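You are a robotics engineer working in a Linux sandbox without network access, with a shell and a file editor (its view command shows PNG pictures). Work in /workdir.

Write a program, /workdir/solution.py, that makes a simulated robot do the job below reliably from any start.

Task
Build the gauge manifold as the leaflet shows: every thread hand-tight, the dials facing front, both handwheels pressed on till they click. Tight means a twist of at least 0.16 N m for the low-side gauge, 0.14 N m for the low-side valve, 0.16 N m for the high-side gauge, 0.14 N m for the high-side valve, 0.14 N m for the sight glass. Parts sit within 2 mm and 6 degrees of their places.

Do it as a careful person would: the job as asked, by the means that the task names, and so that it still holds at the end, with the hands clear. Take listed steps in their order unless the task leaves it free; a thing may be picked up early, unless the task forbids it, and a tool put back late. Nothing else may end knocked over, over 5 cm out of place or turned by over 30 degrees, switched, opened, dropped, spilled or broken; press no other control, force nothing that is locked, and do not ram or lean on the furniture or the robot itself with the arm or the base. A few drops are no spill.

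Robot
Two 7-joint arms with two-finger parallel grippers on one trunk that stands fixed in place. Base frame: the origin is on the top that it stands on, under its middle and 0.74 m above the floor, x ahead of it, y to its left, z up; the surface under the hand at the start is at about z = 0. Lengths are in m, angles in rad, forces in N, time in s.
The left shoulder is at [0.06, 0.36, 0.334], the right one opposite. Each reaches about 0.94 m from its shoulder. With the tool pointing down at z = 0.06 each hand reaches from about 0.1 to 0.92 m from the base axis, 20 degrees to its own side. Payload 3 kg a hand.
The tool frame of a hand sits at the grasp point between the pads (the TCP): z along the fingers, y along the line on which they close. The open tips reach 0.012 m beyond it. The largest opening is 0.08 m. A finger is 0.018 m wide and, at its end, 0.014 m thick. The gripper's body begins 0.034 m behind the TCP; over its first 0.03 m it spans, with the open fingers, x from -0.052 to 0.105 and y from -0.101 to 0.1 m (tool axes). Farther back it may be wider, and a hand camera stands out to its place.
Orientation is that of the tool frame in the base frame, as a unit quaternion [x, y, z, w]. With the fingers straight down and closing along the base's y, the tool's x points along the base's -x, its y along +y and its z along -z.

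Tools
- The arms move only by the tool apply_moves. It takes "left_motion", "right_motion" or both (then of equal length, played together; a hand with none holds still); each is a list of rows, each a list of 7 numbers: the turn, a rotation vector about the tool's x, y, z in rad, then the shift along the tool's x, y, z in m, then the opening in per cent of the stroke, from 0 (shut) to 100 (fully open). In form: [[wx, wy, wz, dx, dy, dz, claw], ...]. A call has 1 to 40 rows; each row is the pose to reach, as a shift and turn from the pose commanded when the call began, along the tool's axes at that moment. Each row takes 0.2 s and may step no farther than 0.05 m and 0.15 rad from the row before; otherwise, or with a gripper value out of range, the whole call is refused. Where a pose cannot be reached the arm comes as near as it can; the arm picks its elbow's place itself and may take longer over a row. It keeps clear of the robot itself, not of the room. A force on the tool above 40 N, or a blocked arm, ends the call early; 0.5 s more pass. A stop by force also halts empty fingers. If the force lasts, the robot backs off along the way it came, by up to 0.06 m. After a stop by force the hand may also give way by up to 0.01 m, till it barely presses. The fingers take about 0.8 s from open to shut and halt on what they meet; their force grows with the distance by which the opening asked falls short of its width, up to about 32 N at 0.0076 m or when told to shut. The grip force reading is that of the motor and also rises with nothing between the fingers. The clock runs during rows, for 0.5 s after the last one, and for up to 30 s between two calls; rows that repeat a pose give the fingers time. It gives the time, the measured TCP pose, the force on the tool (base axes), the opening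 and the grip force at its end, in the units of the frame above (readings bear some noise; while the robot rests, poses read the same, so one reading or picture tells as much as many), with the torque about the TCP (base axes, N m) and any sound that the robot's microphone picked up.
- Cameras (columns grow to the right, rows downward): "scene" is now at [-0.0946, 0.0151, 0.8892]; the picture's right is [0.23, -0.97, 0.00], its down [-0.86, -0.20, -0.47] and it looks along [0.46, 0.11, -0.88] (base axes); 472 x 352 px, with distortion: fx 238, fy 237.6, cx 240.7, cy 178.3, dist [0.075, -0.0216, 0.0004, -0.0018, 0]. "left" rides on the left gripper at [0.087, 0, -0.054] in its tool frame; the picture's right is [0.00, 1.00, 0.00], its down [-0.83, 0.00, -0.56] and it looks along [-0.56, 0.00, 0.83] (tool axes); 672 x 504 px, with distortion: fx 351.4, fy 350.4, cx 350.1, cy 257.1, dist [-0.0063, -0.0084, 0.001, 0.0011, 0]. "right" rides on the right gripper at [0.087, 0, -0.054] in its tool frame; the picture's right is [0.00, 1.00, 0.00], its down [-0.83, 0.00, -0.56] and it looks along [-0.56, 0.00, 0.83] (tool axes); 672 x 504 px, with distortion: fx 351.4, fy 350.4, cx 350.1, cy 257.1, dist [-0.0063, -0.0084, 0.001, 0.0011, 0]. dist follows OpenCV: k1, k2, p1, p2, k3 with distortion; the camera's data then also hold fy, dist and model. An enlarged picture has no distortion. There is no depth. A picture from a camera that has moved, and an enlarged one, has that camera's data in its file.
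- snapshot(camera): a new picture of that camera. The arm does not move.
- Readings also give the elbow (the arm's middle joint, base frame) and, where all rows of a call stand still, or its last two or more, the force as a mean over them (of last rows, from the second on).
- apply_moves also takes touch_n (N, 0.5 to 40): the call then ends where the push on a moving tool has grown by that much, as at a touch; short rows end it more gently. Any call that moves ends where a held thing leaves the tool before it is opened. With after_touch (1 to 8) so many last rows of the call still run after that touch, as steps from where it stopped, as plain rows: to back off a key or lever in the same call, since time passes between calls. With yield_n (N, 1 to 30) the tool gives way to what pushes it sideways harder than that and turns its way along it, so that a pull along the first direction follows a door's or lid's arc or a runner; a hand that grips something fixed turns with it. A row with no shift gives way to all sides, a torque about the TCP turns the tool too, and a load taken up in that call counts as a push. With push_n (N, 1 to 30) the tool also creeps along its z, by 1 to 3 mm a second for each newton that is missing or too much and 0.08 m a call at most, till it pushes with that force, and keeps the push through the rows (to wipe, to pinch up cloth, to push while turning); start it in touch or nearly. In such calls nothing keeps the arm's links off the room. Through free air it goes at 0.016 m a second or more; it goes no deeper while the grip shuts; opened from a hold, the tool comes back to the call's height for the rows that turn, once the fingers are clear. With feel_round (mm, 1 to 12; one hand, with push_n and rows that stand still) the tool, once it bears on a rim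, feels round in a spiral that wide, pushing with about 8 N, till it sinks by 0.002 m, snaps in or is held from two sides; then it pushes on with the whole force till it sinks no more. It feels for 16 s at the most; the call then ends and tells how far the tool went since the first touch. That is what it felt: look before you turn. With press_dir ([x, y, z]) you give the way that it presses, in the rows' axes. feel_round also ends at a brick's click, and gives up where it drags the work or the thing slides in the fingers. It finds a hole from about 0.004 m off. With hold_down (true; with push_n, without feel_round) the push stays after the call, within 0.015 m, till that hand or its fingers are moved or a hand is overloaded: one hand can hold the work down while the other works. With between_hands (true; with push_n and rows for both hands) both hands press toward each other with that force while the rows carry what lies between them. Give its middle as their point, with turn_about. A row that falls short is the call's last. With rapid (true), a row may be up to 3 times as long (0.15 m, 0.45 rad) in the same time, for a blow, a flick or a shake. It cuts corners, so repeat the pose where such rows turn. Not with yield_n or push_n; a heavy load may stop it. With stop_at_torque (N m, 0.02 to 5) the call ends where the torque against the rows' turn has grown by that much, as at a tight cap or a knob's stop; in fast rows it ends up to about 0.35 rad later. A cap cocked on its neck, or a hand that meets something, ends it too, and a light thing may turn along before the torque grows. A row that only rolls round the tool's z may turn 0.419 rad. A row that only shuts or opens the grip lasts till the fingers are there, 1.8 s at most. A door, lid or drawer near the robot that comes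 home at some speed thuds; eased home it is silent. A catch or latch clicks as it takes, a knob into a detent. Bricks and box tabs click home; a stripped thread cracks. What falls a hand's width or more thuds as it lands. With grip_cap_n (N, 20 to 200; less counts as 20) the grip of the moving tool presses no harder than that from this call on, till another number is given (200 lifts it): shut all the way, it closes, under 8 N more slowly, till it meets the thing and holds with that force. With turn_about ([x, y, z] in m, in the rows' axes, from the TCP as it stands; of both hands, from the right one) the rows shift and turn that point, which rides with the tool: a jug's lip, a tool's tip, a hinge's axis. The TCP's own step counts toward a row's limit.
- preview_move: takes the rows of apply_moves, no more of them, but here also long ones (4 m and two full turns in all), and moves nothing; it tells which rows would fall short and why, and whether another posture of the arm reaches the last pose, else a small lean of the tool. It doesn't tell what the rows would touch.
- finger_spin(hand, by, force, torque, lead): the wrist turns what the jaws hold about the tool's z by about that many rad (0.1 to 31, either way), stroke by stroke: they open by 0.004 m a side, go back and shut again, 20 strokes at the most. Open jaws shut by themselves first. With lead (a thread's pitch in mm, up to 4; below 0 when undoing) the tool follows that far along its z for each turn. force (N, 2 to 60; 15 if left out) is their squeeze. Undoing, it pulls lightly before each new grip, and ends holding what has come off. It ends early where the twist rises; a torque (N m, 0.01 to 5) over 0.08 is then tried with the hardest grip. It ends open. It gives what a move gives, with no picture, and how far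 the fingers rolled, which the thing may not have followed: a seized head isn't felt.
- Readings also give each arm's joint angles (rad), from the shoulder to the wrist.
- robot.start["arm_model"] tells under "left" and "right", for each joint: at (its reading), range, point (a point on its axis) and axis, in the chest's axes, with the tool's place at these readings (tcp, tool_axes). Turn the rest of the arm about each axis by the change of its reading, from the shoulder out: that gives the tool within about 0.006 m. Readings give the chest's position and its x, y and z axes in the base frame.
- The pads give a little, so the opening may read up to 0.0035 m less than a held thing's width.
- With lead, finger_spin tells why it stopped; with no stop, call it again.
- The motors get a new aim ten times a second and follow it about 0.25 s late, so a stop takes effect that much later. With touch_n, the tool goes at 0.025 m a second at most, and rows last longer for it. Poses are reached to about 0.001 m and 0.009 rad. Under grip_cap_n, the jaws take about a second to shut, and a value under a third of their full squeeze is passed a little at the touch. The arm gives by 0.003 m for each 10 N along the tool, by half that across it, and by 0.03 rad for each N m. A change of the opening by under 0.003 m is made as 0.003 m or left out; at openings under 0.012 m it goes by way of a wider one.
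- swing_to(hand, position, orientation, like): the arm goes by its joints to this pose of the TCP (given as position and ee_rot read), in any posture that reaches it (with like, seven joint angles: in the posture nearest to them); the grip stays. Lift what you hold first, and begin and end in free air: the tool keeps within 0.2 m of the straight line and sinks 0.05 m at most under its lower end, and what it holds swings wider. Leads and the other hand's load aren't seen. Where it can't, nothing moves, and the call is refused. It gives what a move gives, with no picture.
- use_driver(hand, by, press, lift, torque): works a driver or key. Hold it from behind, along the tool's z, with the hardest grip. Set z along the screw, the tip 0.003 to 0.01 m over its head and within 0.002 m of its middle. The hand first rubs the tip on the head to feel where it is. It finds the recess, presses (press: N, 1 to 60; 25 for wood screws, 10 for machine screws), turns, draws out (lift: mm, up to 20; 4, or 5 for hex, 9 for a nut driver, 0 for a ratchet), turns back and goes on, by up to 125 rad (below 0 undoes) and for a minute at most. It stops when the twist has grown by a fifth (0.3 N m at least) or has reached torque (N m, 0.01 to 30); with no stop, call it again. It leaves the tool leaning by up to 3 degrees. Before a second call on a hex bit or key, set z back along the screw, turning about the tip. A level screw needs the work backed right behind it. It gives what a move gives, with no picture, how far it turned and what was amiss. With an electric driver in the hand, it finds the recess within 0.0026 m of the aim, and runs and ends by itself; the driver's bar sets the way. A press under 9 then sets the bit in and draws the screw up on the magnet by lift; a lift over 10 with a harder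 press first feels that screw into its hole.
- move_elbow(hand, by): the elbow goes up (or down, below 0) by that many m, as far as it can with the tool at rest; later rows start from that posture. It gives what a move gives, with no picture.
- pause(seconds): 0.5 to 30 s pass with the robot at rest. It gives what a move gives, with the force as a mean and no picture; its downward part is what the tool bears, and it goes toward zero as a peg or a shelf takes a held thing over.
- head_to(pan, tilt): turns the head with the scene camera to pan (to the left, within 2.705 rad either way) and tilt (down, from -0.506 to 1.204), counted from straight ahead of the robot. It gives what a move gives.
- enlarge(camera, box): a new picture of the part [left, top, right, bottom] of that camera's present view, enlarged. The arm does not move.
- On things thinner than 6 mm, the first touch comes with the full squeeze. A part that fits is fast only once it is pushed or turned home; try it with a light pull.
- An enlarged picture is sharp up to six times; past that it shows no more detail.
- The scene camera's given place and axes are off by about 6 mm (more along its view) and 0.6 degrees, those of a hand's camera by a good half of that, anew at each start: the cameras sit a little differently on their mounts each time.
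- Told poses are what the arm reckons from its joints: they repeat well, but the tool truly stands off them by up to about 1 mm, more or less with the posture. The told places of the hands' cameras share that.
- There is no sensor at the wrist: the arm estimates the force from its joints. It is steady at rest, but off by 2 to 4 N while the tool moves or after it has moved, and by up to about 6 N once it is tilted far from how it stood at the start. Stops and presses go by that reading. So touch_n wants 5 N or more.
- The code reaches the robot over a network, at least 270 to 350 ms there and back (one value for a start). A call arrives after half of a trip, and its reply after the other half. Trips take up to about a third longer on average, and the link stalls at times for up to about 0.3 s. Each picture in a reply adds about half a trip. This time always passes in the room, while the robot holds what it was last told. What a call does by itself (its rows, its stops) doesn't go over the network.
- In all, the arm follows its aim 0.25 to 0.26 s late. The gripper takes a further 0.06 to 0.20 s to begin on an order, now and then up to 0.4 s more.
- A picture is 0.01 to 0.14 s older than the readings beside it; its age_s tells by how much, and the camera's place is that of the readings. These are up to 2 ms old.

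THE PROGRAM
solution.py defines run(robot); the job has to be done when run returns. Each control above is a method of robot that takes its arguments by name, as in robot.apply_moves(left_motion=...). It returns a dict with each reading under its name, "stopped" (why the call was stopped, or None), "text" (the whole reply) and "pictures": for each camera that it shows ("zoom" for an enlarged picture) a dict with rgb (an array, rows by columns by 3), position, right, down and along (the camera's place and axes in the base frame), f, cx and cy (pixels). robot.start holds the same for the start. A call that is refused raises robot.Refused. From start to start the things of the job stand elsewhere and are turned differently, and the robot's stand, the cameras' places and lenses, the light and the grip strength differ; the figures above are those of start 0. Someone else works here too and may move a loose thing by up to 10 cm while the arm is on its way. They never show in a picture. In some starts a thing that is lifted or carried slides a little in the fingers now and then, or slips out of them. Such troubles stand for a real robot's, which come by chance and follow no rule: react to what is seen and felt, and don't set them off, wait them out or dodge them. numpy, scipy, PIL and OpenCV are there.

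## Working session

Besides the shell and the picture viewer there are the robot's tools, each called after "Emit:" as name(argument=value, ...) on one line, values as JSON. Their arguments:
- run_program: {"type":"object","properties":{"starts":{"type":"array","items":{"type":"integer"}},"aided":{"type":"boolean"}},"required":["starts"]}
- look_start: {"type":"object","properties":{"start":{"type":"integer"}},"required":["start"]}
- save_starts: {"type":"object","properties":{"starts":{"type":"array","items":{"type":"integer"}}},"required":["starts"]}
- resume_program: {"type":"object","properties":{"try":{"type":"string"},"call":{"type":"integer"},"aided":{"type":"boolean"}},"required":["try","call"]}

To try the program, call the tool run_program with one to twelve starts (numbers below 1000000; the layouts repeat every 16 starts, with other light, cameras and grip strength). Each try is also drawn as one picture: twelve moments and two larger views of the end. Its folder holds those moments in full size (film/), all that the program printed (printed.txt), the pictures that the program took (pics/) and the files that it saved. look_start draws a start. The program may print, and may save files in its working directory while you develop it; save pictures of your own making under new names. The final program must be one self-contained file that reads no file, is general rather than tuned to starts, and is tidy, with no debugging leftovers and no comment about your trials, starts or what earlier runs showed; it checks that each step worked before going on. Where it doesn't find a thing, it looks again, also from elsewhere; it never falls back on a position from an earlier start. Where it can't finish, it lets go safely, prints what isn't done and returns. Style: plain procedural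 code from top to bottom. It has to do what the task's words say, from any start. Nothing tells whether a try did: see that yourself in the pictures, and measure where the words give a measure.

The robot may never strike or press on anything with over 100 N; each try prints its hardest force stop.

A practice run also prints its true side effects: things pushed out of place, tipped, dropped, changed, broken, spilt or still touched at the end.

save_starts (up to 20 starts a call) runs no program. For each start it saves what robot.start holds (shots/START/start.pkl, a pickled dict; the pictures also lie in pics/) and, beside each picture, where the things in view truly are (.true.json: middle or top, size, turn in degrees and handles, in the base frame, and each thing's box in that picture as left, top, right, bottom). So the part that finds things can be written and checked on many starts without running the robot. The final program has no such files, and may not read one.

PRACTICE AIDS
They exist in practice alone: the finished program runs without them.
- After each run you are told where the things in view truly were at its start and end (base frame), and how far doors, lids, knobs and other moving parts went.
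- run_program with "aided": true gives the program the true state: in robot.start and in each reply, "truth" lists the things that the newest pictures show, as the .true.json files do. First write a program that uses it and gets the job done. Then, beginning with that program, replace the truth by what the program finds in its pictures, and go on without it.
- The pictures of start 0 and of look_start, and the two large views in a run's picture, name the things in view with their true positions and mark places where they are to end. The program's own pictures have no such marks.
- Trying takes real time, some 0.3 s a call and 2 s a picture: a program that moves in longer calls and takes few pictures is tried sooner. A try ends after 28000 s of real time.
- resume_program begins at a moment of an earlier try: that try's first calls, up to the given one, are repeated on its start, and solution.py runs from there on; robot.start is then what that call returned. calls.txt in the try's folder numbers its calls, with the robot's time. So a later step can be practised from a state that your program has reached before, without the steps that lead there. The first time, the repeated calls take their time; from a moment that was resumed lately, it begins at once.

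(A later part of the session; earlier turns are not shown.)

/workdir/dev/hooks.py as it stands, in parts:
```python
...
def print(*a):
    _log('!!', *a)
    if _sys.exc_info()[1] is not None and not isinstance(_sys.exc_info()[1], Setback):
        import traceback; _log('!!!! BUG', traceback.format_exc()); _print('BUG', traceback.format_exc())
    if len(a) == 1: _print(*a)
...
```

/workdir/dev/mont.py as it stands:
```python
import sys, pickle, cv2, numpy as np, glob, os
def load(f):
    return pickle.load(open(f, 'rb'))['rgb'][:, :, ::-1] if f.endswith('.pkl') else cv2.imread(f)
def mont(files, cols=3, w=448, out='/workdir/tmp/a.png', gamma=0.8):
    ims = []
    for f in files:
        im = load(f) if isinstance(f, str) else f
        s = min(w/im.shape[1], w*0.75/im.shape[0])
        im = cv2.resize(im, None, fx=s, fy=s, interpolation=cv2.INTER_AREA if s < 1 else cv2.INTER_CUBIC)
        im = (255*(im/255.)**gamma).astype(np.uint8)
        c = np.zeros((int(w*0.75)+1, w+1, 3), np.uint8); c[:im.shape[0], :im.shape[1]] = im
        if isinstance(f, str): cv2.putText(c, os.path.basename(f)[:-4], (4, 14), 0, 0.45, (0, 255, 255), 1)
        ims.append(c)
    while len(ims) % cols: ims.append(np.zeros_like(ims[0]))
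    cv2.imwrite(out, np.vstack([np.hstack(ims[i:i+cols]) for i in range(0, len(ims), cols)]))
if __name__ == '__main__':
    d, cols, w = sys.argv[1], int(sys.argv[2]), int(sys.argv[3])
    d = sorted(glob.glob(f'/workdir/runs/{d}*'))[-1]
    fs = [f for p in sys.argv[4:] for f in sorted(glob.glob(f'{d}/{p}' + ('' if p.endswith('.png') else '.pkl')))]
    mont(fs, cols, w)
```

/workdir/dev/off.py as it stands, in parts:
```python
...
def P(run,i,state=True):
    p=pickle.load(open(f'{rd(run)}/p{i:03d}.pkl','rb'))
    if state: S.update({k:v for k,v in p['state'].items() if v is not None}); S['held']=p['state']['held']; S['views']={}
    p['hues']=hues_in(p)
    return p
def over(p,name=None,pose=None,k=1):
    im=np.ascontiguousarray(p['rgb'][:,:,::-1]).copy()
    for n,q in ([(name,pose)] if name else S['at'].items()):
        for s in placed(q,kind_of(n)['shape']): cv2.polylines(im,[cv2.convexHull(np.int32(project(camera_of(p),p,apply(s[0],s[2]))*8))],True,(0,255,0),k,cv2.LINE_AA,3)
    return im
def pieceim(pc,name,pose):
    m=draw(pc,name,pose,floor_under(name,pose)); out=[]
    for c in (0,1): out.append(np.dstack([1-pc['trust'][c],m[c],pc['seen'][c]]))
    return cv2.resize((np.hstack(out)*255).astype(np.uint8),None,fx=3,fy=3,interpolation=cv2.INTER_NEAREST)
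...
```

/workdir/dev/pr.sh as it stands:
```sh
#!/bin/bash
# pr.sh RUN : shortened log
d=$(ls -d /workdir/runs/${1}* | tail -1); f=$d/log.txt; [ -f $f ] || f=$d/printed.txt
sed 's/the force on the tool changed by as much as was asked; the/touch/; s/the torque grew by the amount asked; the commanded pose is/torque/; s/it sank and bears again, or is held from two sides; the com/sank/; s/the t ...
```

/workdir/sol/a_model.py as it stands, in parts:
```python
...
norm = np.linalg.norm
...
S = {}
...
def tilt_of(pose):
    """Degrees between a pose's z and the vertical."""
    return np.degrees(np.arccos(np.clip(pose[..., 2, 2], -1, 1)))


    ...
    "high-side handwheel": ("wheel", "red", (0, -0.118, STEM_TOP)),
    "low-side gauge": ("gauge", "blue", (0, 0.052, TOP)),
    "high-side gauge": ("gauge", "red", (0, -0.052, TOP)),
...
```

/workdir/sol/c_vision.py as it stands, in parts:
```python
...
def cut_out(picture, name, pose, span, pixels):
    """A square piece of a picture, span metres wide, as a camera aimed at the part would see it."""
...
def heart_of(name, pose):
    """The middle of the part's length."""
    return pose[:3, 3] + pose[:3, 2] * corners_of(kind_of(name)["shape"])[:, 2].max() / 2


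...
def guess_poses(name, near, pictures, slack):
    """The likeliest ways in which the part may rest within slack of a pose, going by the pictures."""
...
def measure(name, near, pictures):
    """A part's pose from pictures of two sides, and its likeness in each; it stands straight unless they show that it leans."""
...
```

View /workdir/runs/030_start24/film.png

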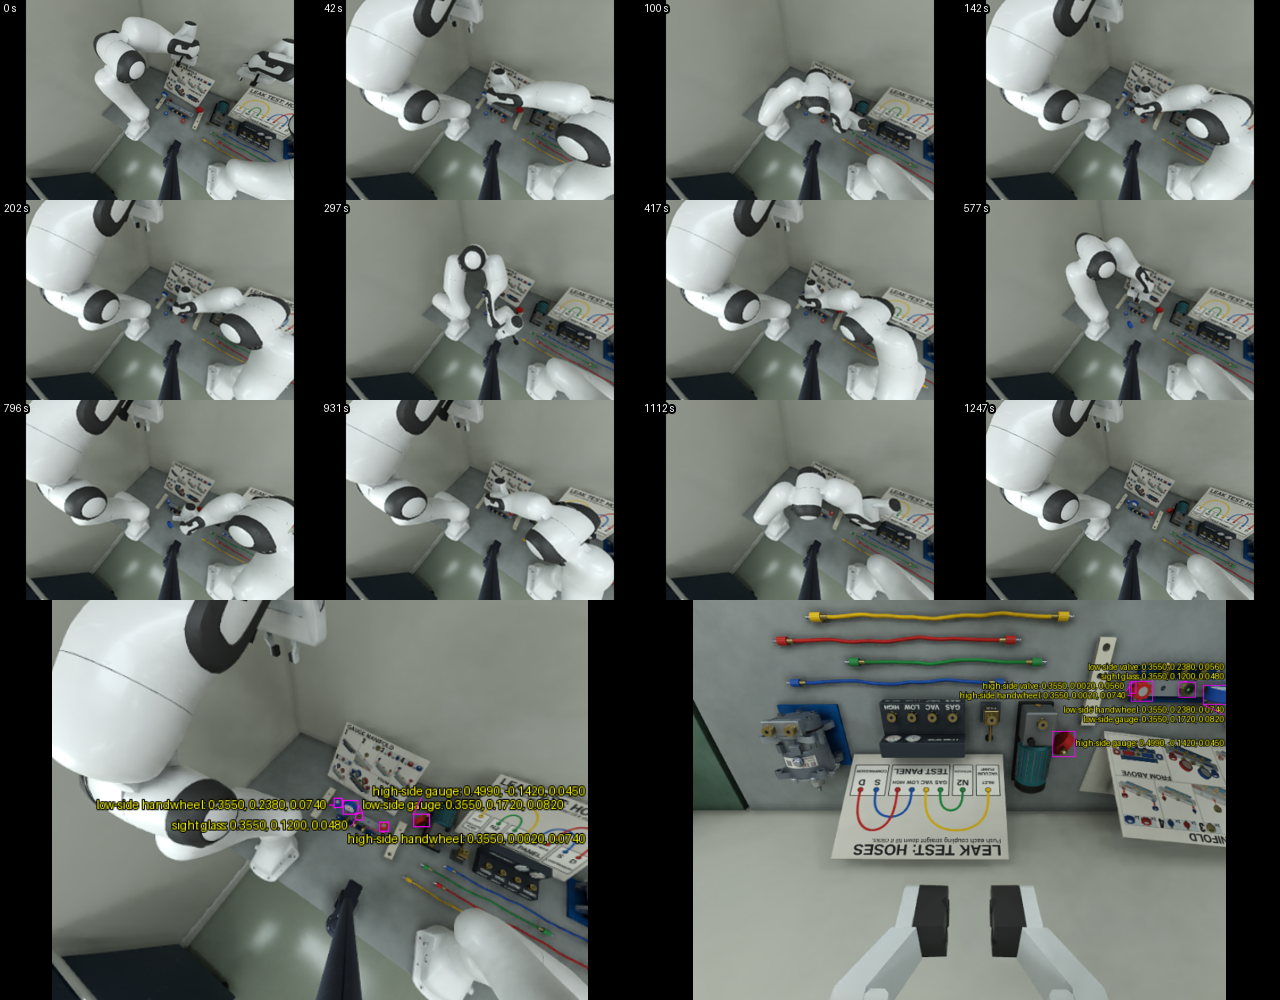

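```bash
cd /workdir; python dev/mont.py 030_start24 4 380 p078 p080 p081 p082 p083 p084 p085 p086; for k in 22 28 29; do echo == $k; dev/pr.sh 030_start$k 190 | grep -B4 -A5 '!! [a-z]' | cut -c1-190; done
```

```text
== 22
[55s #28] plan high gauge right cost 0.1 lean 0/0 across 0.026 open 0.044 gc 0.0 goal [ 0.4104 -0.0249 0.01 ]
[74s #29] SWING off right [ 0.62 0. 0.05 2.32 0.43 0.82 -1.72] like [ 0.9 0.13 0.05 2.48 -0.01 0.54 -1.65] got [ 0.78 0.13 0.17 2.48 -0.05 0.53 -1.63]
[77s #32] measure sight glass p11 scores [0.95 0.92] at [0.3059 0.0447 0.0114] tilt 0 ERR [-0.1 0.7 0.4] ttilt 0 tyaw -80.0 yaw -4
[77s #32] plan sight glass right cost 0.3 lean 0/0 across 0.028 open 0.043 gc 0.1 goal [0.3554 0.1701 0.041 ]
[88s #37] !! sight glass - the fingers did not close on it as they should
[101s #43] measure sight glass p14 scores [0. 0.] at [0.3635 0.0459 0.0223] tilt 82 ERR [102.5 -35.1 10.3] ttilt 53 tyaw -95.0 yaw 25
[106s #51] take_stock p15
 low gauge at [0.4049 0.3302 0.046 ] tilt 1 ERR [ 0.9 0.2 -0. ] ttilt 0 tyaw 104.0 yaw -169
 high gauge at [ 0.4104 -0.0249 0.052 ] tilt 0 ERR [ 0.4 0.1 -0. ] ttilt 0 tyaw -90.0 yaw 0
 low wheel at [0.256 0.2085 0.0083] tilt 1 ERR [1. 0.5 0.3] ttilt 0 tyaw 102.0 yaw -14
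--
[241s #111] measure low valve p24 scores [0.94 0.93] at [0.1362 0.131 0.0116] tilt 91 ERR [ 0.2 -0. 0.6] ttilt 90 tyaw 136.0 yaw 133
[241s #111] plan low valve None
[241s #111] plan low valve right cost 4.7 lean 9/10 across 0.024 open 0.039 gc 0.1 goal [0.1699 0.0083 0.011 ]
[260s #118] pick_up low valve p25 scores [0.96 0.95 0.93] w 0.0241
[262s #119] !! low valve - it slipped out of the fingers
[269s #128] take_stock p26
 low gauge at [0.4049 0.3302 0.046 ] tilt 1 ERR [ 0.9 0.2 -0. ] ttilt 0 tyaw 104.0 yaw -168
 high gauge at [ 0.4104 -0.0249 0.052 ] tilt 0 ERR [0.4 0.1 0. ] ttilt 0 tyaw -90.0 yaw 0
 low wheel at [0.2559 0.2084 0.0084] tilt 1 ERR [0.9 0.4 0.4] ttilt 0 tyaw 102.0 yaw -14
 high wheel at [0.2279 0.0826 0.0085] tilt 0 ERR [0.9 0.6 0.5] ttilt 0 tyaw -151.0 yaw 5
--
[509s #255] SWING off right [ 0.22 0.36 1.01 2.59 -0.81 0.71 -0.14] like [ 1.16 -0. 0.06 2.58 0.07 0.88 0.12] got [ 0.99 -0.01 0.23 2.58 0.07 0.87 0.12]
[514s #258] measure high valve p39 scores [0.9 0.95] at [ 0.1809 -0.0098 0.0116] tilt 89 ERR [0.9 0.2 0.6] ttilt 90 tyaw -60.0 yaw -60
[514s #258] plan high valve left cost 3.0 lean 39/50 across 0.024 open 0.039 gc 0.7 goal [0.3554 0.0521 0.04 ]
[535s #267] stop {'touch_n': 15} the held thing left the tool; the commanded pose is now the z 0.0346 w 0.0 F [-0.3, -1.0, -0.8]
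[536s #268] !! high valve - it slipped out of the fingers
[543s #277] take_stock p41
 low gauge at [0.4049 0.3301 0.046 ] tilt 1 ERR [ 0.9 0.1 -0. ] ttilt 0 tyaw 104.0 yaw -169
 high gauge at [ 0.4104 -0.0249 0.052 ] tilt 0 ERR [ 0.4 0.1 -0. ] ttilt 0 tyaw -90.0 yaw 0
 low wheel at [0.256 0.2084 0.0082] tilt 1 ERR [1. 0.4 0.2] ttilt 0 tyaw 102.0 yaw -14
 high wheel at [0.2279 0.0826 0.0084] tilt 0 ERR [0.9 0.6 0.4] ttilt 0 tyaw -151.0 yaw -1
--
[896s #464] measure low gauge p70 scores [0.93 0.96] at [0.3925 0.3402 0.0152] tilt 69 ERR [ 6.5 11.2 -7.8] ttilt 92 tyaw 84.0 yaw 73
[896s #464] plan low gauge left cost 4.1 lean 21/51 across 0.063 open 0.080 gc 1.6 goal [0.4104 0.3651 0.01 ]
[911s #471] pick_up low gauge p71 scores [0.94 0.93 0.93] w 0.0644
[917s #474] glance low gauge p72 0.78 at [0.4041 0.3723 0.1192] tilt 135 ERR [ 2.1 -0.7 15.2] ttilt 60 tyaw 21.0 yaw -14 moved [-6.4 6.7 23.3]
[917s #474] !! low gauge - it has shifted too far in the fingers
[917s #474] plan low gauge None
[922s #475] stop {'touch_n': 6} touch z 0.0548 w 0.064 F [-0.1, -0.1, -3.6]
[933s #485] take_stock p73
 high gauge at [ 0.4104 -0.0249 0.052 ] tilt 0 ERR [0.4 0.1 0. ] ttilt 0 tyaw -90.0 yaw 0
 low gauge at [0.3975 0.3686 0.013 ] tilt 89 ERR [ 10.5 7.6 -16. ] ttilt 90 tyaw 31.0 yaw -58
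== 28
[203s #87] screw_in sight glass turned 3.28
[203s #87] install sight glass DONE
[211s #92] measure low valve p18 scores [0.96 0.95] at [0.2569 0.2038 0.0116] tilt 90 ERR [-1.1 -0.2 0.6] ttilt 90 tyaw -156.0 yaw -156
[211s #92] plan low valve right cost 3.1 lean 40/50 across 0.024 open 0.039 gc 0.1 goal [0.3548 0.1884 0.04 ]
[227s #99] !! low valve - it is no longer where it was
[236s #103] measure low valve p21 scores [0. 0.] at [0.2879 0.2548 0.0103] tilt 25 ERR [106.9 75.8 -0.7] ttilt 90 tyaw -156.0 yaw -51
[243s #111] take_stock p22
 low gauge at [0.4247 0.1776 0.0132] tilt 90 ERR [-0.3 0.6 -0.8] ttilt 92 tyaw 98.0 yaw -174
 high gauge at [ 0.4149 -0.051 0.0132] tilt 89 ERR [-0.1 0. 0.2] ttilt 90 tyaw -40.0 yaw 48
 low wheel at [0.2039 0.0875 0.0083] tilt 1 ERR [-0.1 0.5 0.3] ttilt 0 tyaw -69.0 yaw 5
--
[763s #364] measure high gauge p65 scores [0.98 0.99] at [ 0.4151 -0.0514 0.0123] tilt 90 ERR [ 0.1 -0.4 -0.7] ttilt 90 tyaw -40.0 yaw 47
[763s #364] plan high gauge None
[763s #364] plan high gauge None
[763s #364] plan high gauge None
[763s #364] !! high gauge - no grip was found for the high gauge
[784s #368] measure high gauge p67 scores [0.98 0.97] at [ 0.4153 -0.051 0.013 ] tilt 91 ERR [ 0.3 0. -0. ] ttilt 90 tyaw -40.0 yaw 52
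[784s #368] plan high gauge None
[784s #368] plan high gauge right cost 8.8 lean 8/10 across 0.063 open 0.080 gc 2.1 goal [0.1798 0.1164 0.0132]
[807s #376] pick_up high gauge p68 scores [0.99 0.98 0.97] w 0.0623
[812s #378] SWING off right [0.57 0.14 0.04 2.42 0.03 0.71 0.35] like [1.13 0.02 0.12 2.52 0.07 0.77 0.23] got [0.86 0.02 0.39 2.53 0.06 0.76 0.24]
--
[913s #423] lower_into True depth 0.0085 off [-0.1 0.3]
[918s #426] glance high gauge p81 0.80 at [0.4098 0.2654 0.0513] tilt 0 ERR [-0.2 -0.6 -0.7] ttilt 0 tyaw 152.0 yaw -118 moved [-0. -0. -3.7]
[918s #426] plan high gauge right cost 1.6 lean 10/10 across 0.026 open 0.044 gc 0.0 goal [0.3548 0.0184 0.04 ]
[940s #436] pick_up high gauge p82 scores [0.99 0.77] w 0.0259
[942s #437] !! high gauge - it slipped out of the fingers
[948s #446] take_stock p83
 high gauge at [ 0.4353 -0.056 0.0251] tilt 63 ERR [-0.7 0. 0.1] ttilt 63 tyaw 78.0 yaw 167
[963s #451] measure high gauge p85 scores [0.97 0.92] at [ 0.435 -0.0553 0.0249] tilt 62 ERR [-1. 0.7 -0.1] ttilt 63 tyaw 78.0 yaw 168
[963s #451] plan high gauge left cost 2.2 lean 32/30 across 0.026 open 0.044 gc 0.0 goal [ 0.4098 -0.1246 0.01 ]
[978s #458] pick_up high gauge p86 scores [0.98 0.98 0.91] w 0.0259
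== 29
[200s #87] install sight glass DONE
[206s #91] measure low valve p18 scores [0.95 0.96] at [0.367 0.0459 0.0124] tilt 89 ERR [-0. -0.1 1.4] ttilt 90 tyaw 153.0 yaw 154
[206s #91] plan low valve None
[206s #91] plan low valve left cost 4.5 lean 10/10 across 0.024 open 0.039 gc 0.1 goal [ 0.1419 -0.1106 0.011 ]
[222s #97] !! low valve - it could not be lifted
[231s #100] SWING off left [ 0.76 0.17 0.01 2.59 0.47 0.38 -0.14] like [ 0.74 0.1 -0.01 2.53 0. 0.51 -2.4 ] got [ 0.6 0.1 0.13 2.53 -0.02 0.51 -2.39]
[235s #103] measure low valve p21 scores [0.96 0.96] at [0.3706 0.0466 0.012 ] tilt 89 ERR [-0.4 -0.4 1. ] ttilt 90 tyaw 152.0 yaw 152
[235s #103] plan low valve None
[235s #103] plan low valve left cost 4.9 lean 10/10 across 0.024 open 0.039 gc 0.1 goal [ 0.139 -0.1001 0.011 ]
[253s #110] pick_up low valve p22 scores [0.94 0.96 0.95] w 0.0237
```

View /workdir/tmp/a.png

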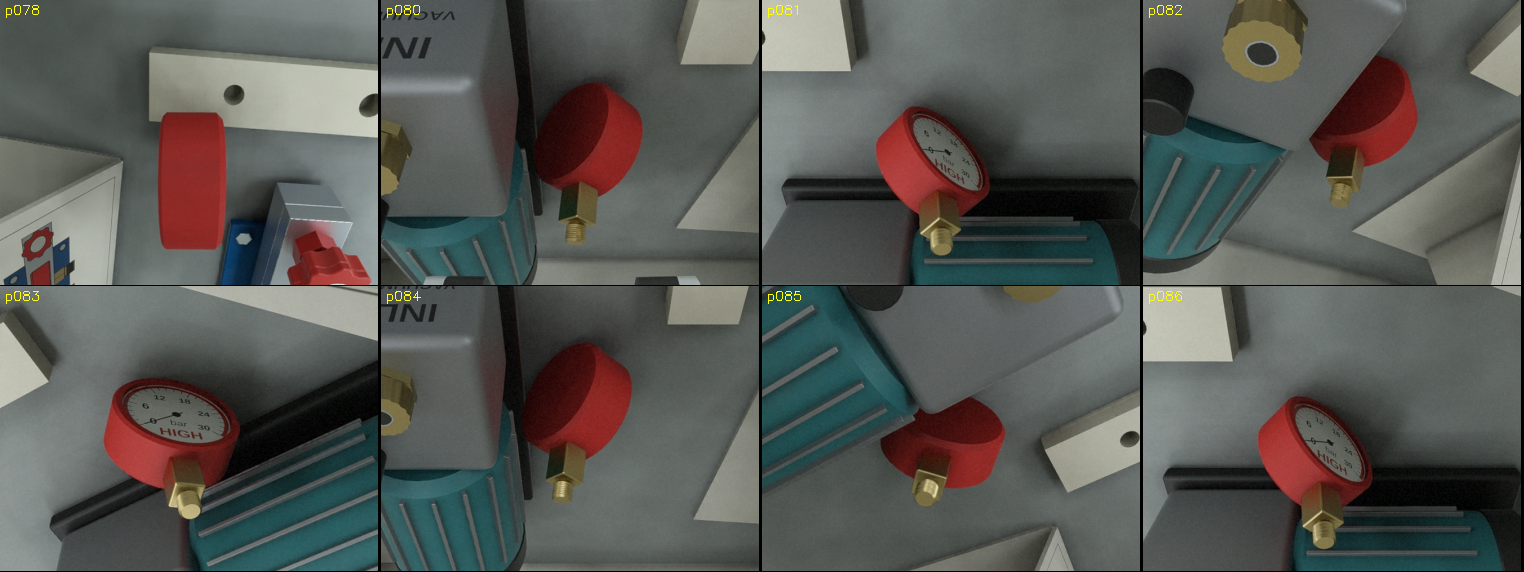

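```bash
cd /workdir; dev/pr.sh 030_start22 190 | grep 'low gauge' | tail -32 | cut -c1-175; cat > tmp/v.py <<'EOF'
exec(open('/workdir/dev/off.py').read())
ims=[]
for i in (69,70,71,72):
    p=P('030_start22',i); ims.append(cv2.resize(over(p),(448,336)))
cv2.imwrite('/workdir/tmp/a.png',np.hstack(ims))
EOF
python tmp/v.py; cat dev/plansim.py
```

```text
 low gauge at [0.4049 0.3302 0.046 ] tilt 1 ERR [ 0.9 0.2 -0. ] ttilt 0 tyaw 104.0 yaw -169
 low gauge at [0.4049 0.3302 0.046 ] tilt 1 ERR [ 0.9 0.2 -0. ] ttilt 0 tyaw 104.0 yaw -168
 low gauge at [0.4049 0.3301 0.046 ] tilt 1 ERR [ 0.9 0.1 -0. ] ttilt 0 tyaw 104.0 yaw -169
[837s #440] measure low gauge p64 scores [0.89 0.98] at [0.4042 0.33 0.0457] tilt 0 ERR [ 0.2 0. -0.3] ttilt 0 tyaw 104.0 yaw -169
[837s #440] plan low gauge left cost 1.9 lean 20/20 across 0.063 open 0.080 gc 0.4 goal [0.4104 0.3651 0.01 ]
[858s #450] pick_up low gauge p65 scores [0.97 0.87 0.98] w 0.0592
[860s #452] glance low gauge p66 0.98 at [0.4114 0.3652 0.0763] tilt 1 ERR [ 2.4 0.2 -0.7] ttilt 1 tyaw 89.0 yaw 180 moved [ 1. -0. -20.5]
[881s #456] glance low gauge p67 0.94 at [0.4055 0.3615 0.0566] tilt 7 ERR [ 6.5 1.5 -3.4] ttilt 22 tyaw 92.0 yaw 179 moved [-4.7 -0.1 -1.4]
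[885s #459] glance low gauge p68 0.45 at [0.4099 0.3645 0.043 ] tilt 2 ERR [23.9 35.5 20. ] ttilt 92 tyaw 84.0 yaw 148 moved [ -0.5 -0.6 -12. ]
[896s #464] measure low gauge p70 scores [0.93 0.96] at [0.3925 0.3402 0.0152] tilt 69 ERR [ 6.5 11.2 -7.8] ttilt 92 tyaw 84.0 yaw 73
[896s #464] plan low gauge left cost 4.1 lean 21/51 across 0.063 open 0.080 gc 1.6 goal [0.4104 0.3651 0.01 ]
[911s #471] pick_up low gauge p71 scores [0.94 0.93 0.93] w 0.0644
[917s #474] glance low gauge p72 0.78 at [0.4041 0.3723 0.1192] tilt 135 ERR [ 2.1 -0.7 15.2] ttilt 60 tyaw 21.0 yaw -14 moved [-6.4 6.7 23.3]
[917s #474] !! low gauge - it has shifted too far in the fingers
[917s #474] plan low gauge None
 low gauge at [0.3975 0.3686 0.013 ] tilt 89 ERR [ 10.5 7.6 -16. ] ttilt 90 tyaw 31.0 yaw -58
[947s #490] measure low gauge p75 scores [0.87 0.98] at [0.3881 0.3621 0.0288] tilt 89 ERR [ 1.1 1.1 -0.2] ttilt 90 tyaw 31.0 yaw 117
[947s #490] plan low gauge left cost 6.2 lean 33/71 across 0.063 open 0.080 gc 1.9 goal [0.4104 0.3651 0.01 ]
[969s #500] pick_up low gauge p76 scores [0.98 0.86 0.98] w 0.0626
[972s #502] glance low gauge p77 0.97 at [0.4108 0.3642 0.0969] tilt 2 ERR [ 0.8 -0.8 0.9] ttilt 1 tyaw -11.0 yaw 75 moved [ 0.5 -1.2 0.5]
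[977s #505] glance low gauge p78 0.97 at [0.4097 0.3649 0.0559] tilt 1 ERR [ 0.7 -1.1 0.9] ttilt 1 tyaw -11.0 yaw 75 moved [ 0.1 -0.7 0.1]
[981s #508] glance low gauge p79 0.98 at [0.4103 0.3651 0.0515] tilt 0 ERR [ 0.3 0.1 -0.5] ttilt 0 tyaw -11.0 yaw 76 moved [-0. -0. -3.5]
[981s #508] plan low gauge right cost 2.3 lean 10/10 across 0.063 open 0.080 gc 0.4 goal [0.3554 0.2221 0.04 ]
[1003s #518] pick_up low gauge p80 scores [0.9 0.97] w 0.0626
[1007s #521] glance low gauge p81 0.71 at [0.3557 0.2215 0.1264] tilt 1 ERR [ 1.7 -0.5 0.4] ttilt 0 tyaw -86.0 yaw 1 moved [0.5 0. 0.4]
[1012s #524] glance low gauge p82 0.72 at [0.3563 0.2216 0.0854] tilt 1 ERR [ 1.3 -0.4 0.4] ttilt 0 tyaw -88.0 yaw 1 moved [0.8 0. 0.9]
[1016s #527] glance low gauge p83 0.84 at [0.3555 0.2221 0.0841] tilt 0 ERR [ 0.5 0.1 -0.9] ttilt 0 tyaw -88.0 yaw 3 moved [ 0.1 0. -0.9]
[1016s #527] plan_over low gauge right sweep 195
[1102s #562] glance low gauge p84 0.99 at [0.3554 0.2221 0.082 ] tilt 0 ERR [ 0.4 0.1 -0. ] ttilt 0 tyaw -87.0 yaw 3 moved [-0. -0. -0.]
[1102s #562] screw_in low gauge turned 3.00
[1110s #566] measure low gauge p86 scores [0.97 0.86] at [0.3557 0.2223 0.0822] tilt 0 ERR [0.7 0.3 0.2] ttilt 0 tyaw -87.0 yaw 2
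[1110s #566] install low gauge DONE
"""planning-level simulation: python dev/plansim.py layouts nudges"""
exec(open('/workdir/dev/off.py').read())
import json
def layout(k):
    T={}
    for f in glob.glob(f'/workdir/shots/{k}/pics/*.true.json'):
        for t in json.load(open(f))['things']: T[t['name']]=t
    if 'green coupling' in T: b=np.array(T['green coupling']['centre'][:2])+(0.048,0.347)
    elif 'hose chart' in T: b=np.array(T['hose chart']['centre'][:2])-(0.284,-0.62)
    else: b=np.array(T['blue coupling']['centre'][:2])+(0.003,0.432)
    S['bench']=frame((*b,0)); t=T['leaflet']; S['leaflet']=frame((*t['centre'][:2],0))@about(Z,t['yaw']+90)@along(X,-0.0953)
    S['at']={}
    for n in PARTS:
        t=T[n]; pose=about(Z,t['yaw']+(90 if 'gauge' in n else 180 if t['tilt']==73 else 0))@about(Y,t['tilt'])
        S['at'][n]=frame(t['centre']-heart_of(n,pose))@pose
LOG=[]
def call(control,**k):
    if control=='swing_to':
        h=k['hand']; S['reply'][h+'_joint angles']=k['like']; S['reply'][h+'_position']=k['position']; S['reply'][h+'_ee_rot']=k['orientation']; C['swings']+=1
    return dict(stopped=None)
def set_opening(h,o): S['opening'][h]=o; S['reply'][h+'_gripper_width']=o
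def move(h,goal,**k):
    q,room=solve(h,goal[None],joints(h)[None],20,0.1); S['reply'][h+'_joint angles']=q[0]; S['reply'][h+'_position']=goal[:3,3]; S['reply'][h+'_ee_rot']=Rotation.from_matrix(goal[:3,:3]).as_quat(); return room[0]>0
def locate(n):
    if n not in S['views']:
        near=S['at'][n]; pts=visible_middles(n,near)+.003*Z
        if not any(len(differing(viewpoints(h,pts,[0.2+kind_of(n)['size']/3,.33],n),2))==2 for h in HANDS): LOG.append(f'NOVIEW {n}')
    S['views'][n]=[]
def short(n): return n.replace('-side','').replace('hand','').replace('low ','L').replace('high ','H').replace('sight ','')
def pick_up(n,job):
    h=job['hand']; park(other(h)); set_opening(h,job['grip']['opening']); travel(h,job['pick'])
    if n==C['nudge']:
        C['nudge']=None; rng=C['rng']
        for _ in range(200):
            a=rng.uniform(0,2*PI); p=S['at'][n]; p=about(Z,0)@frame(rng.uniform(.04,.1)*np.array([np.cos(a),np.sin(a),0]))@p
            if tilt_of(p)>60: hh=heart_of(n,p); q=about(Z,np.degrees(np.arctan2(p[1,2],p[0,2])))@about(Y,90); p=frame(hh-heart_of(n,q))@q
            p=lying(n,p)
            if gap(corners_of(placed(p,kind_of(n)['shape'])),things(n)).min()>C['free']: S['at'][n]=p; LOG.append(f'nudged {short(n)} to {(heart_of(n,p)-S["bench"][:3,3]).round(3)[:2]}'); raise Setback('moved')
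    g=levelled(n,S['at'][n])@job['grip']['pose']; move(h,g); set_opening(h,job['grip']['across'])
    S['held']=dict(name=n,hand=h,pose=inv(job['grip']['pose']),grip=job['grip']); del S['at'][n],S['views'][n]; move(h,LIFT@g)
def put_down(job):
    h=job['hand']; n=S['held']['name']; travel(h,job['put']); g=job['goal']; move(h,g@job['grip']['pose'])
    if job['depth']: g=g@along(Z,job['depth']-kind_of(n)['sink'])
    set_opening(h,job['grip']['opening']); S['held']=None; S['at'][n]=g; S['turned'][n]=0; move(h,tool(h)@HOVER); C['moves']+=1
    LOG.append(f"{short(n)}>{'table' if not job['depth'] else 'rack' if g[2,3]<.02 else 'M'}({job['cost']:.1f})"); return g
def confirm(h,n,p): S['at'][n]=p; S['views'][n]=[]
def fasten(n):
    kind=PARTS[n][0]
    a={"glass":(0.0605,0.042,(180,120,60)),"valve":(0.062,0.038,(180,120,60)),"gauge":(0.117,0.08,(195,)),'wheel':(0.096,0,(0,))}[kind]
    h,goal,sweep=come_over(n,*a); move(h,goal); move(h,goal@HOVER); S['at'][n]=mouth_of(n)@along(Z,kind_of(n)['seat']-PARTS[n][2][2]); S['views'][n]=[]
    if sweep and sweep<3: LOG.append(f'sw{np.degrees(sweep):.0f}')
screw_in=press_on=fasten
def print(*a):
    if 'moved' not in str(a[-1]): LOG.append('!!'+' '.join(map(str,a)))
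def set_up(): 
    for h in HANDS: park(h)
    layout(C['k'])
class R: pass
_persist=persist
def sits_wrong(n): return False
def persist(step,*names,tries=8): return _persist(step,*names,tries=min(tries,3))
_init=Setback.__init__
def _dump(self,*a):
    Exception.__init__(self,*a)
    if a[0]!='moved' and not C.get('dumped'):
        C['dumped']=1; f=sys._getframe(1)
        pickle.dump(({k:v for k,v in S.items() if k not in('robot','grips','lens')},{k:v for k,v in f.f_locals.items() if not callable(v)}),open(f"/workdir/tmp/fail{C['k']}_{C['seed']}.pkl",'wb'))
Setback.__init__=_dump
def load(k,seed=0):
    st,loc=pickle.load(open(f'/workdir/tmp/fail{k}_{seed}.pkl','rb')); S.update(st); S['grips']={k:make_grips(k) for k in KINDS}; return loc
def sim(k,nudge=None,seed=0,free=0.006):
    global C; C=dict(k=k,seed=seed,moves=0,swings=0,nudge=nudge,rng=np.random.default_rng(seed),free=free); LOG.clear()
    r=R(); r.start=pickle.load(open(f'/workdir/shots/{k}/start.pkl','rb')); t=time.time(); run(r)
    sys.stdout.write(f"{k} {'ok' if len(S['done'])==7 else 'FAIL'} moves {C['moves']} {time.time()-t:.0f}s: "+' '.join(LOG[:-1] if len(S['done'])==7 else LOG)+'\n'); sys.stdout.flush()
if __name__=='__main__':
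    for k in eval(sys.argv[1]):
        if len(sys.argv)>2:
            for s in eval(sys.argv[2]): sim(k,list(PARTS)[(k+s)%7],s*16+k)
        else: sim(k)
```

View /workdir/tmp/a.png

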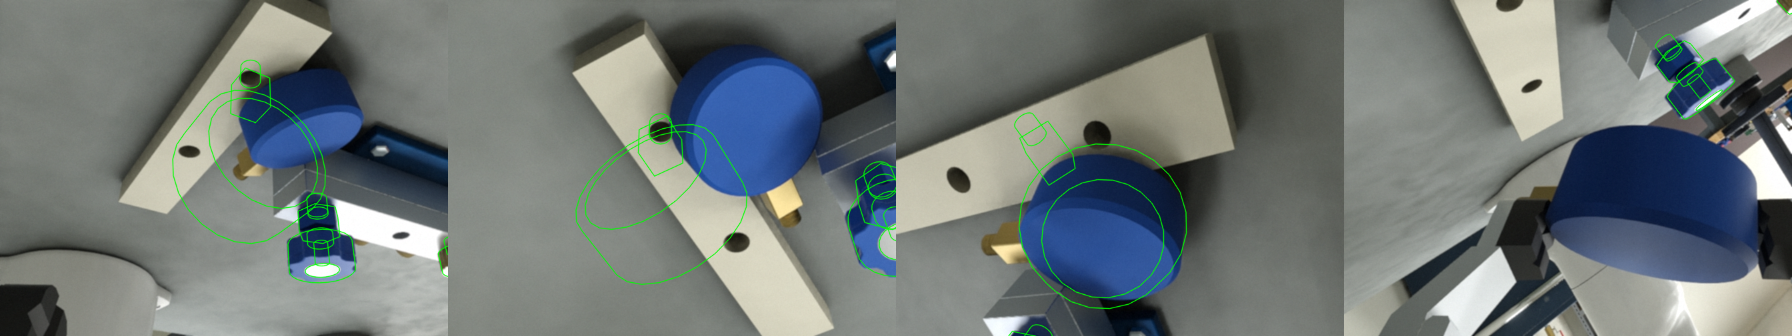

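```bash
cd /workdir; cat > tmp/v.py <<'EOF'
exec(open('/workdir/dev/off.py').read())
a=P('030_start22',69); b=P('030_start22',70); name='low-side gauge'; near=S['at'][name]
t=b['truth'][name]; print(t)
def show(tag,pose,sc): print(tag,np.round(sc,3),((heart_of(name,pose)-t['centre'])*1000).round(1),'tilt',tilt_of(pose).round(),'axis',pose[:3,2].round(2),'dialn',pose[:3,0].round(2))
_bf=best_fit
def best_fit(*a,**k):
    r=_bf(*a,**k); show('bf',*r); return r
_sw=swivelled
def swivelled(*a):
    r=_sw(*a); show('  sw',r,0); return r
for g in guess_poses(name,near,[a,b],0.02): show('g',g,0)
pose,sc=measure(name,near,[a,b]); show('end',pose,sc)
ims=[]
for p in (a,b):
    pc=cut_out(p,name,pose,1.25*0.125,80); ims.append(np.vstack([cv2.resize(over(p,name,pose),(480,360)),pieceim(pc,name,pose)]))
cv2.imwrite('/workdir/tmp/a.png',np.hstack(ims))
EOF
python tmp/v.py; cat tmp/v4.py
```

```text
{'name': 'low-side gauge', 'centre': [0.386, 0.329, 0.023], 'size': [0.063, 0.026, 0.092], 'yaw': 84.0, 'tilt': 92, 'foot_top_z': [-0.001, 0.048]}
g 0 [22.2 15.5 12.1] tilt 64.0 axis [ 0.23 -0.87  0.44] dialn [0.97 0.26 0.  ]
g 0 [20.3 16.2 12.5] tilt 90.0 axis [-0. -1.  0.] dialn [0. 0. 1.]
g 0 [23.4 15.  17.9] tilt 64.0 axis [ 0.64 -0.64  0.44] dialn [0.71 0.71 0.  ]
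g 0 [20.6 16.1  5.6] tilt 90.0 axis [-0.5  -0.87  0.  ] dialn [0. 0. 1.]
bf 0.922 [14.7 11.1 -8. ] tilt 53.0 axis [ 0.02 -0.8   0.61] dialn [0.47 0.54 0.7 ]
  sw 0 [10.8 11.8 -5.9] tilt 63.0 axis [ 0.29 -0.84  0.46] dialn [0.47 0.54 0.7 ]
bf 0.94 [ 9.  11.6 -8.8] tilt 62.0 axis [ 0.32 -0.82  0.47] dialn [0.5  0.57 0.65]
  sw 0 [ 7.8 11.6 -7.9] tilt 66.0 axis [ 0.4  -0.82  0.41] dialn [0.5  0.57 0.65]
bf 0.942 [ 6.6 11.1 -8.1] tilt 68.0 axis [ 0.46 -0.8   0.38] dialn [0.5  0.59 0.63]
end [0.926 0.956] [ 6.5 11.2 -7.8] tilt 69.0 axis [ 0.47 -0.8   0.36] dialn [0.51 0.58 0.63]
exec(open('/workdir/dev/off.py').read())
import re
def err(name,pose,t): return f"ERR {((heart_of(name,pose)-t['centre'])*1000).round(1)} tilt {tilt_of(pose):.0f}/{t['tilt']} yaw {yaw_of(pose):.0f}/{t['yaw']}"
for run in sys.argv[1:]:
    d=rd(run); f=d+'/log.txt'
    import os
    if not os.path.exists(f): f=d+'/printed.txt'
    for l in open(f):
        m=re.search(r'look_closely (.*) (True|False) p(\d+) scores (\[.*?\]).*tilt (\d+) (ERR \[.*?\])',l)
        if not m: continue
        name,i=m[1],int(m[3])
        if os.environ.get('K','') not in name: continue
        a=P(run,i-1); b=P(run,i)
        if name not in S['at']: continue
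        pose,sc=measure(name,S['at'][name],[a,b])
        print(run,i,name,np.round(sc,2),err(name,pose,b['truth'][name]),'| was',m[4],m[6],m[5],flush=True)
```

View /workdir/tmp/a.png

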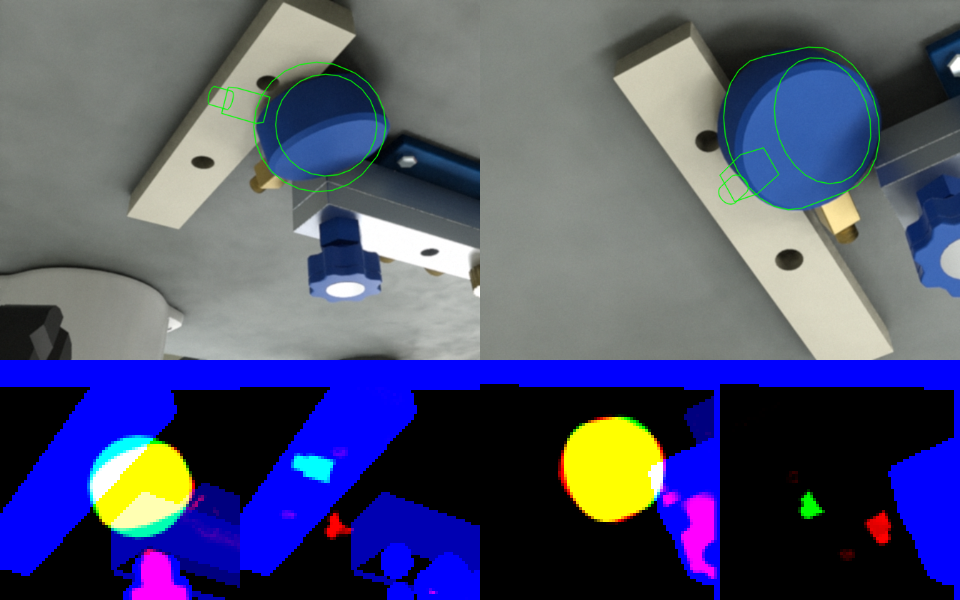

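```bash
cd /workdir; cat > dev/reg.py <<'EOF'
"""regression of measure(): python dev/reg.py part nparts filter"""
exec(open('/workdir/dev/off.py').read())
import re,os,random
def cases():
    out=[]
    for d in sorted(glob.glob('/workdir/runs/0[2-9]*_start*')):
        if int(os.path.basename(d)[:3])<27 or not os.path.exists(d+'/log.txt'): continue
        for l in open(d+'/log.txt'):
            m=re.search(r'measure (.*) p(\d+) scores \[(.*?)\].*tilt (\d+) ERR \[(.*?)\] ttilt (\d+)',l)
            if m: out.append(dict(run=os.path.basename(d),name=m[1],i=int(m[2]),sc=np.array(m[3].split(),float),tilt=int(m[4]),err=norm(np.array(m[5].split(),float)),tt=int(m[6])))
    return out
def Pr(run,i):
    global rd
    rd=lambda r:'/workdir/runs/'+r
    return P(run,i)
if __name__=='__main__':
    cs=cases(); random.seed(1)
    for c in cs: c['r']=random.random(); c['odd']=c['err']>2.5 or abs(c['tilt']-c['tt'])>6 or c['tt'] not in (0,1,2,89,90,91,92)
    cs=[c for c in cs if c['sc'].max()>0.3 and eval(sys.argv[3])][int(sys.argv[1])::int(sys.argv[2])]
    for c in cs:
        a=Pr(c['run'],c['i']-1); b=Pr(c['run'],c['i']); name=c['name']; S['dice']=np.random.default_rng(0)
        if name not in S['at']: continue
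        t=b['truth'][name]; t0=time.process_time(); pose,sc=measure(name,S['at'][name],[a,b]); e=norm(heart_of(name,pose)-t['centre'])*1000
        flag='BAD' if e>2.5 or abs(tilt_of(pose)-t['tilt'])>7 else '   '
        print(flag,c['run'].replace('_start','_'),c['i'],name.replace('-side',''),np.round(sc,2),f"err {e:.1f} tilt {tilt_of(pose):.0f}/{t['tilt']} | was {c['sc']} {c['err']:.1f} {c['tilt']} {time.process_time()-t0:.0f}s",flush=True)
EOF
cat > dev/reg.sh <<'EOF'
#!/bin/bash
cd /workdir; export OMP_NUM_THREADS=1 OPENBLAS_NUM_THREADS=1
timeout 570 python dev/reg.py 0 2 "$1" > tmp/g0.txt 2>&1 & timeout 570 python dev/reg.py 1 2 "$1" > tmp/g1.txt 2>&1; wait; cat tmp/g0.txt tmp/g1.txt | sort -k2 > tmp/g.txt; wc -l < tmp/g.txt; grep -c BAD tmp/g.txt
EOF
chmod +x dev/reg.sh; python - <<'EOF'
import sys; sys.argv=['x']; __name__='x'
exec(open('/workdir/dev/reg.py').read())
cs=cases(); print(len(cs))
for c in cs:
    if c['sc'].max()>0.3 and (c['err']>2.5 or abs(c['tilt']-c['tt'])>6 or c['tt'] not in (0,1,2,89,90,91,92)): print(c['run'],c['i'],c['name'],c['sc'],round(c['err'],1),c['tilt'],c['tt'])
EOF
```

```text
182
028_start3 35 high-side gauge [0.85 0.81] 2.0 100 98
028_start3 55 high-side gauge [0.99 0.99] 0.9 82 83
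029_start21 18 low-side valve [0.94 0.94] 0.9 74 73
030_start22 17 sight glass [0.89 0.91] 0.6 55 53
030_start22 70 low-side gauge [0.93 0.96] 15.1 69 92
030_start24 81 high-side gauge [0.94 0.85] 1.6 170 171
030_start24 83 high-side gauge [0.92 0.83] 3.0 170 171
030_start24 85 high-side gauge [0.93 0.88] 25.5 49 171
030_start24 87 high-side gauge [0.86 0.94] 1.9 171 171
030_start24 89 high-side gauge [0.92 0.86] 2.7 171 171
030_start24 91 high-side gauge [0.9  0.85] 4.0 170 171
030_start24 93 high-side gauge [0.86 0.88] 3.0 170 171
030_start24 95 high-side gauge [0.9  0.86] 3.3 170 171
030_start24 97 high-side gauge [0.9  0.85] 3.7 170 171
030_start28 77 high-side gauge [0.93 0.84] 1.1 103 104
030_start28 85 high-side gauge [0.97 0.92] 1.2 62 63
030_start30 18 low-side valve [0.95 0.94] 1.2 72 73
```

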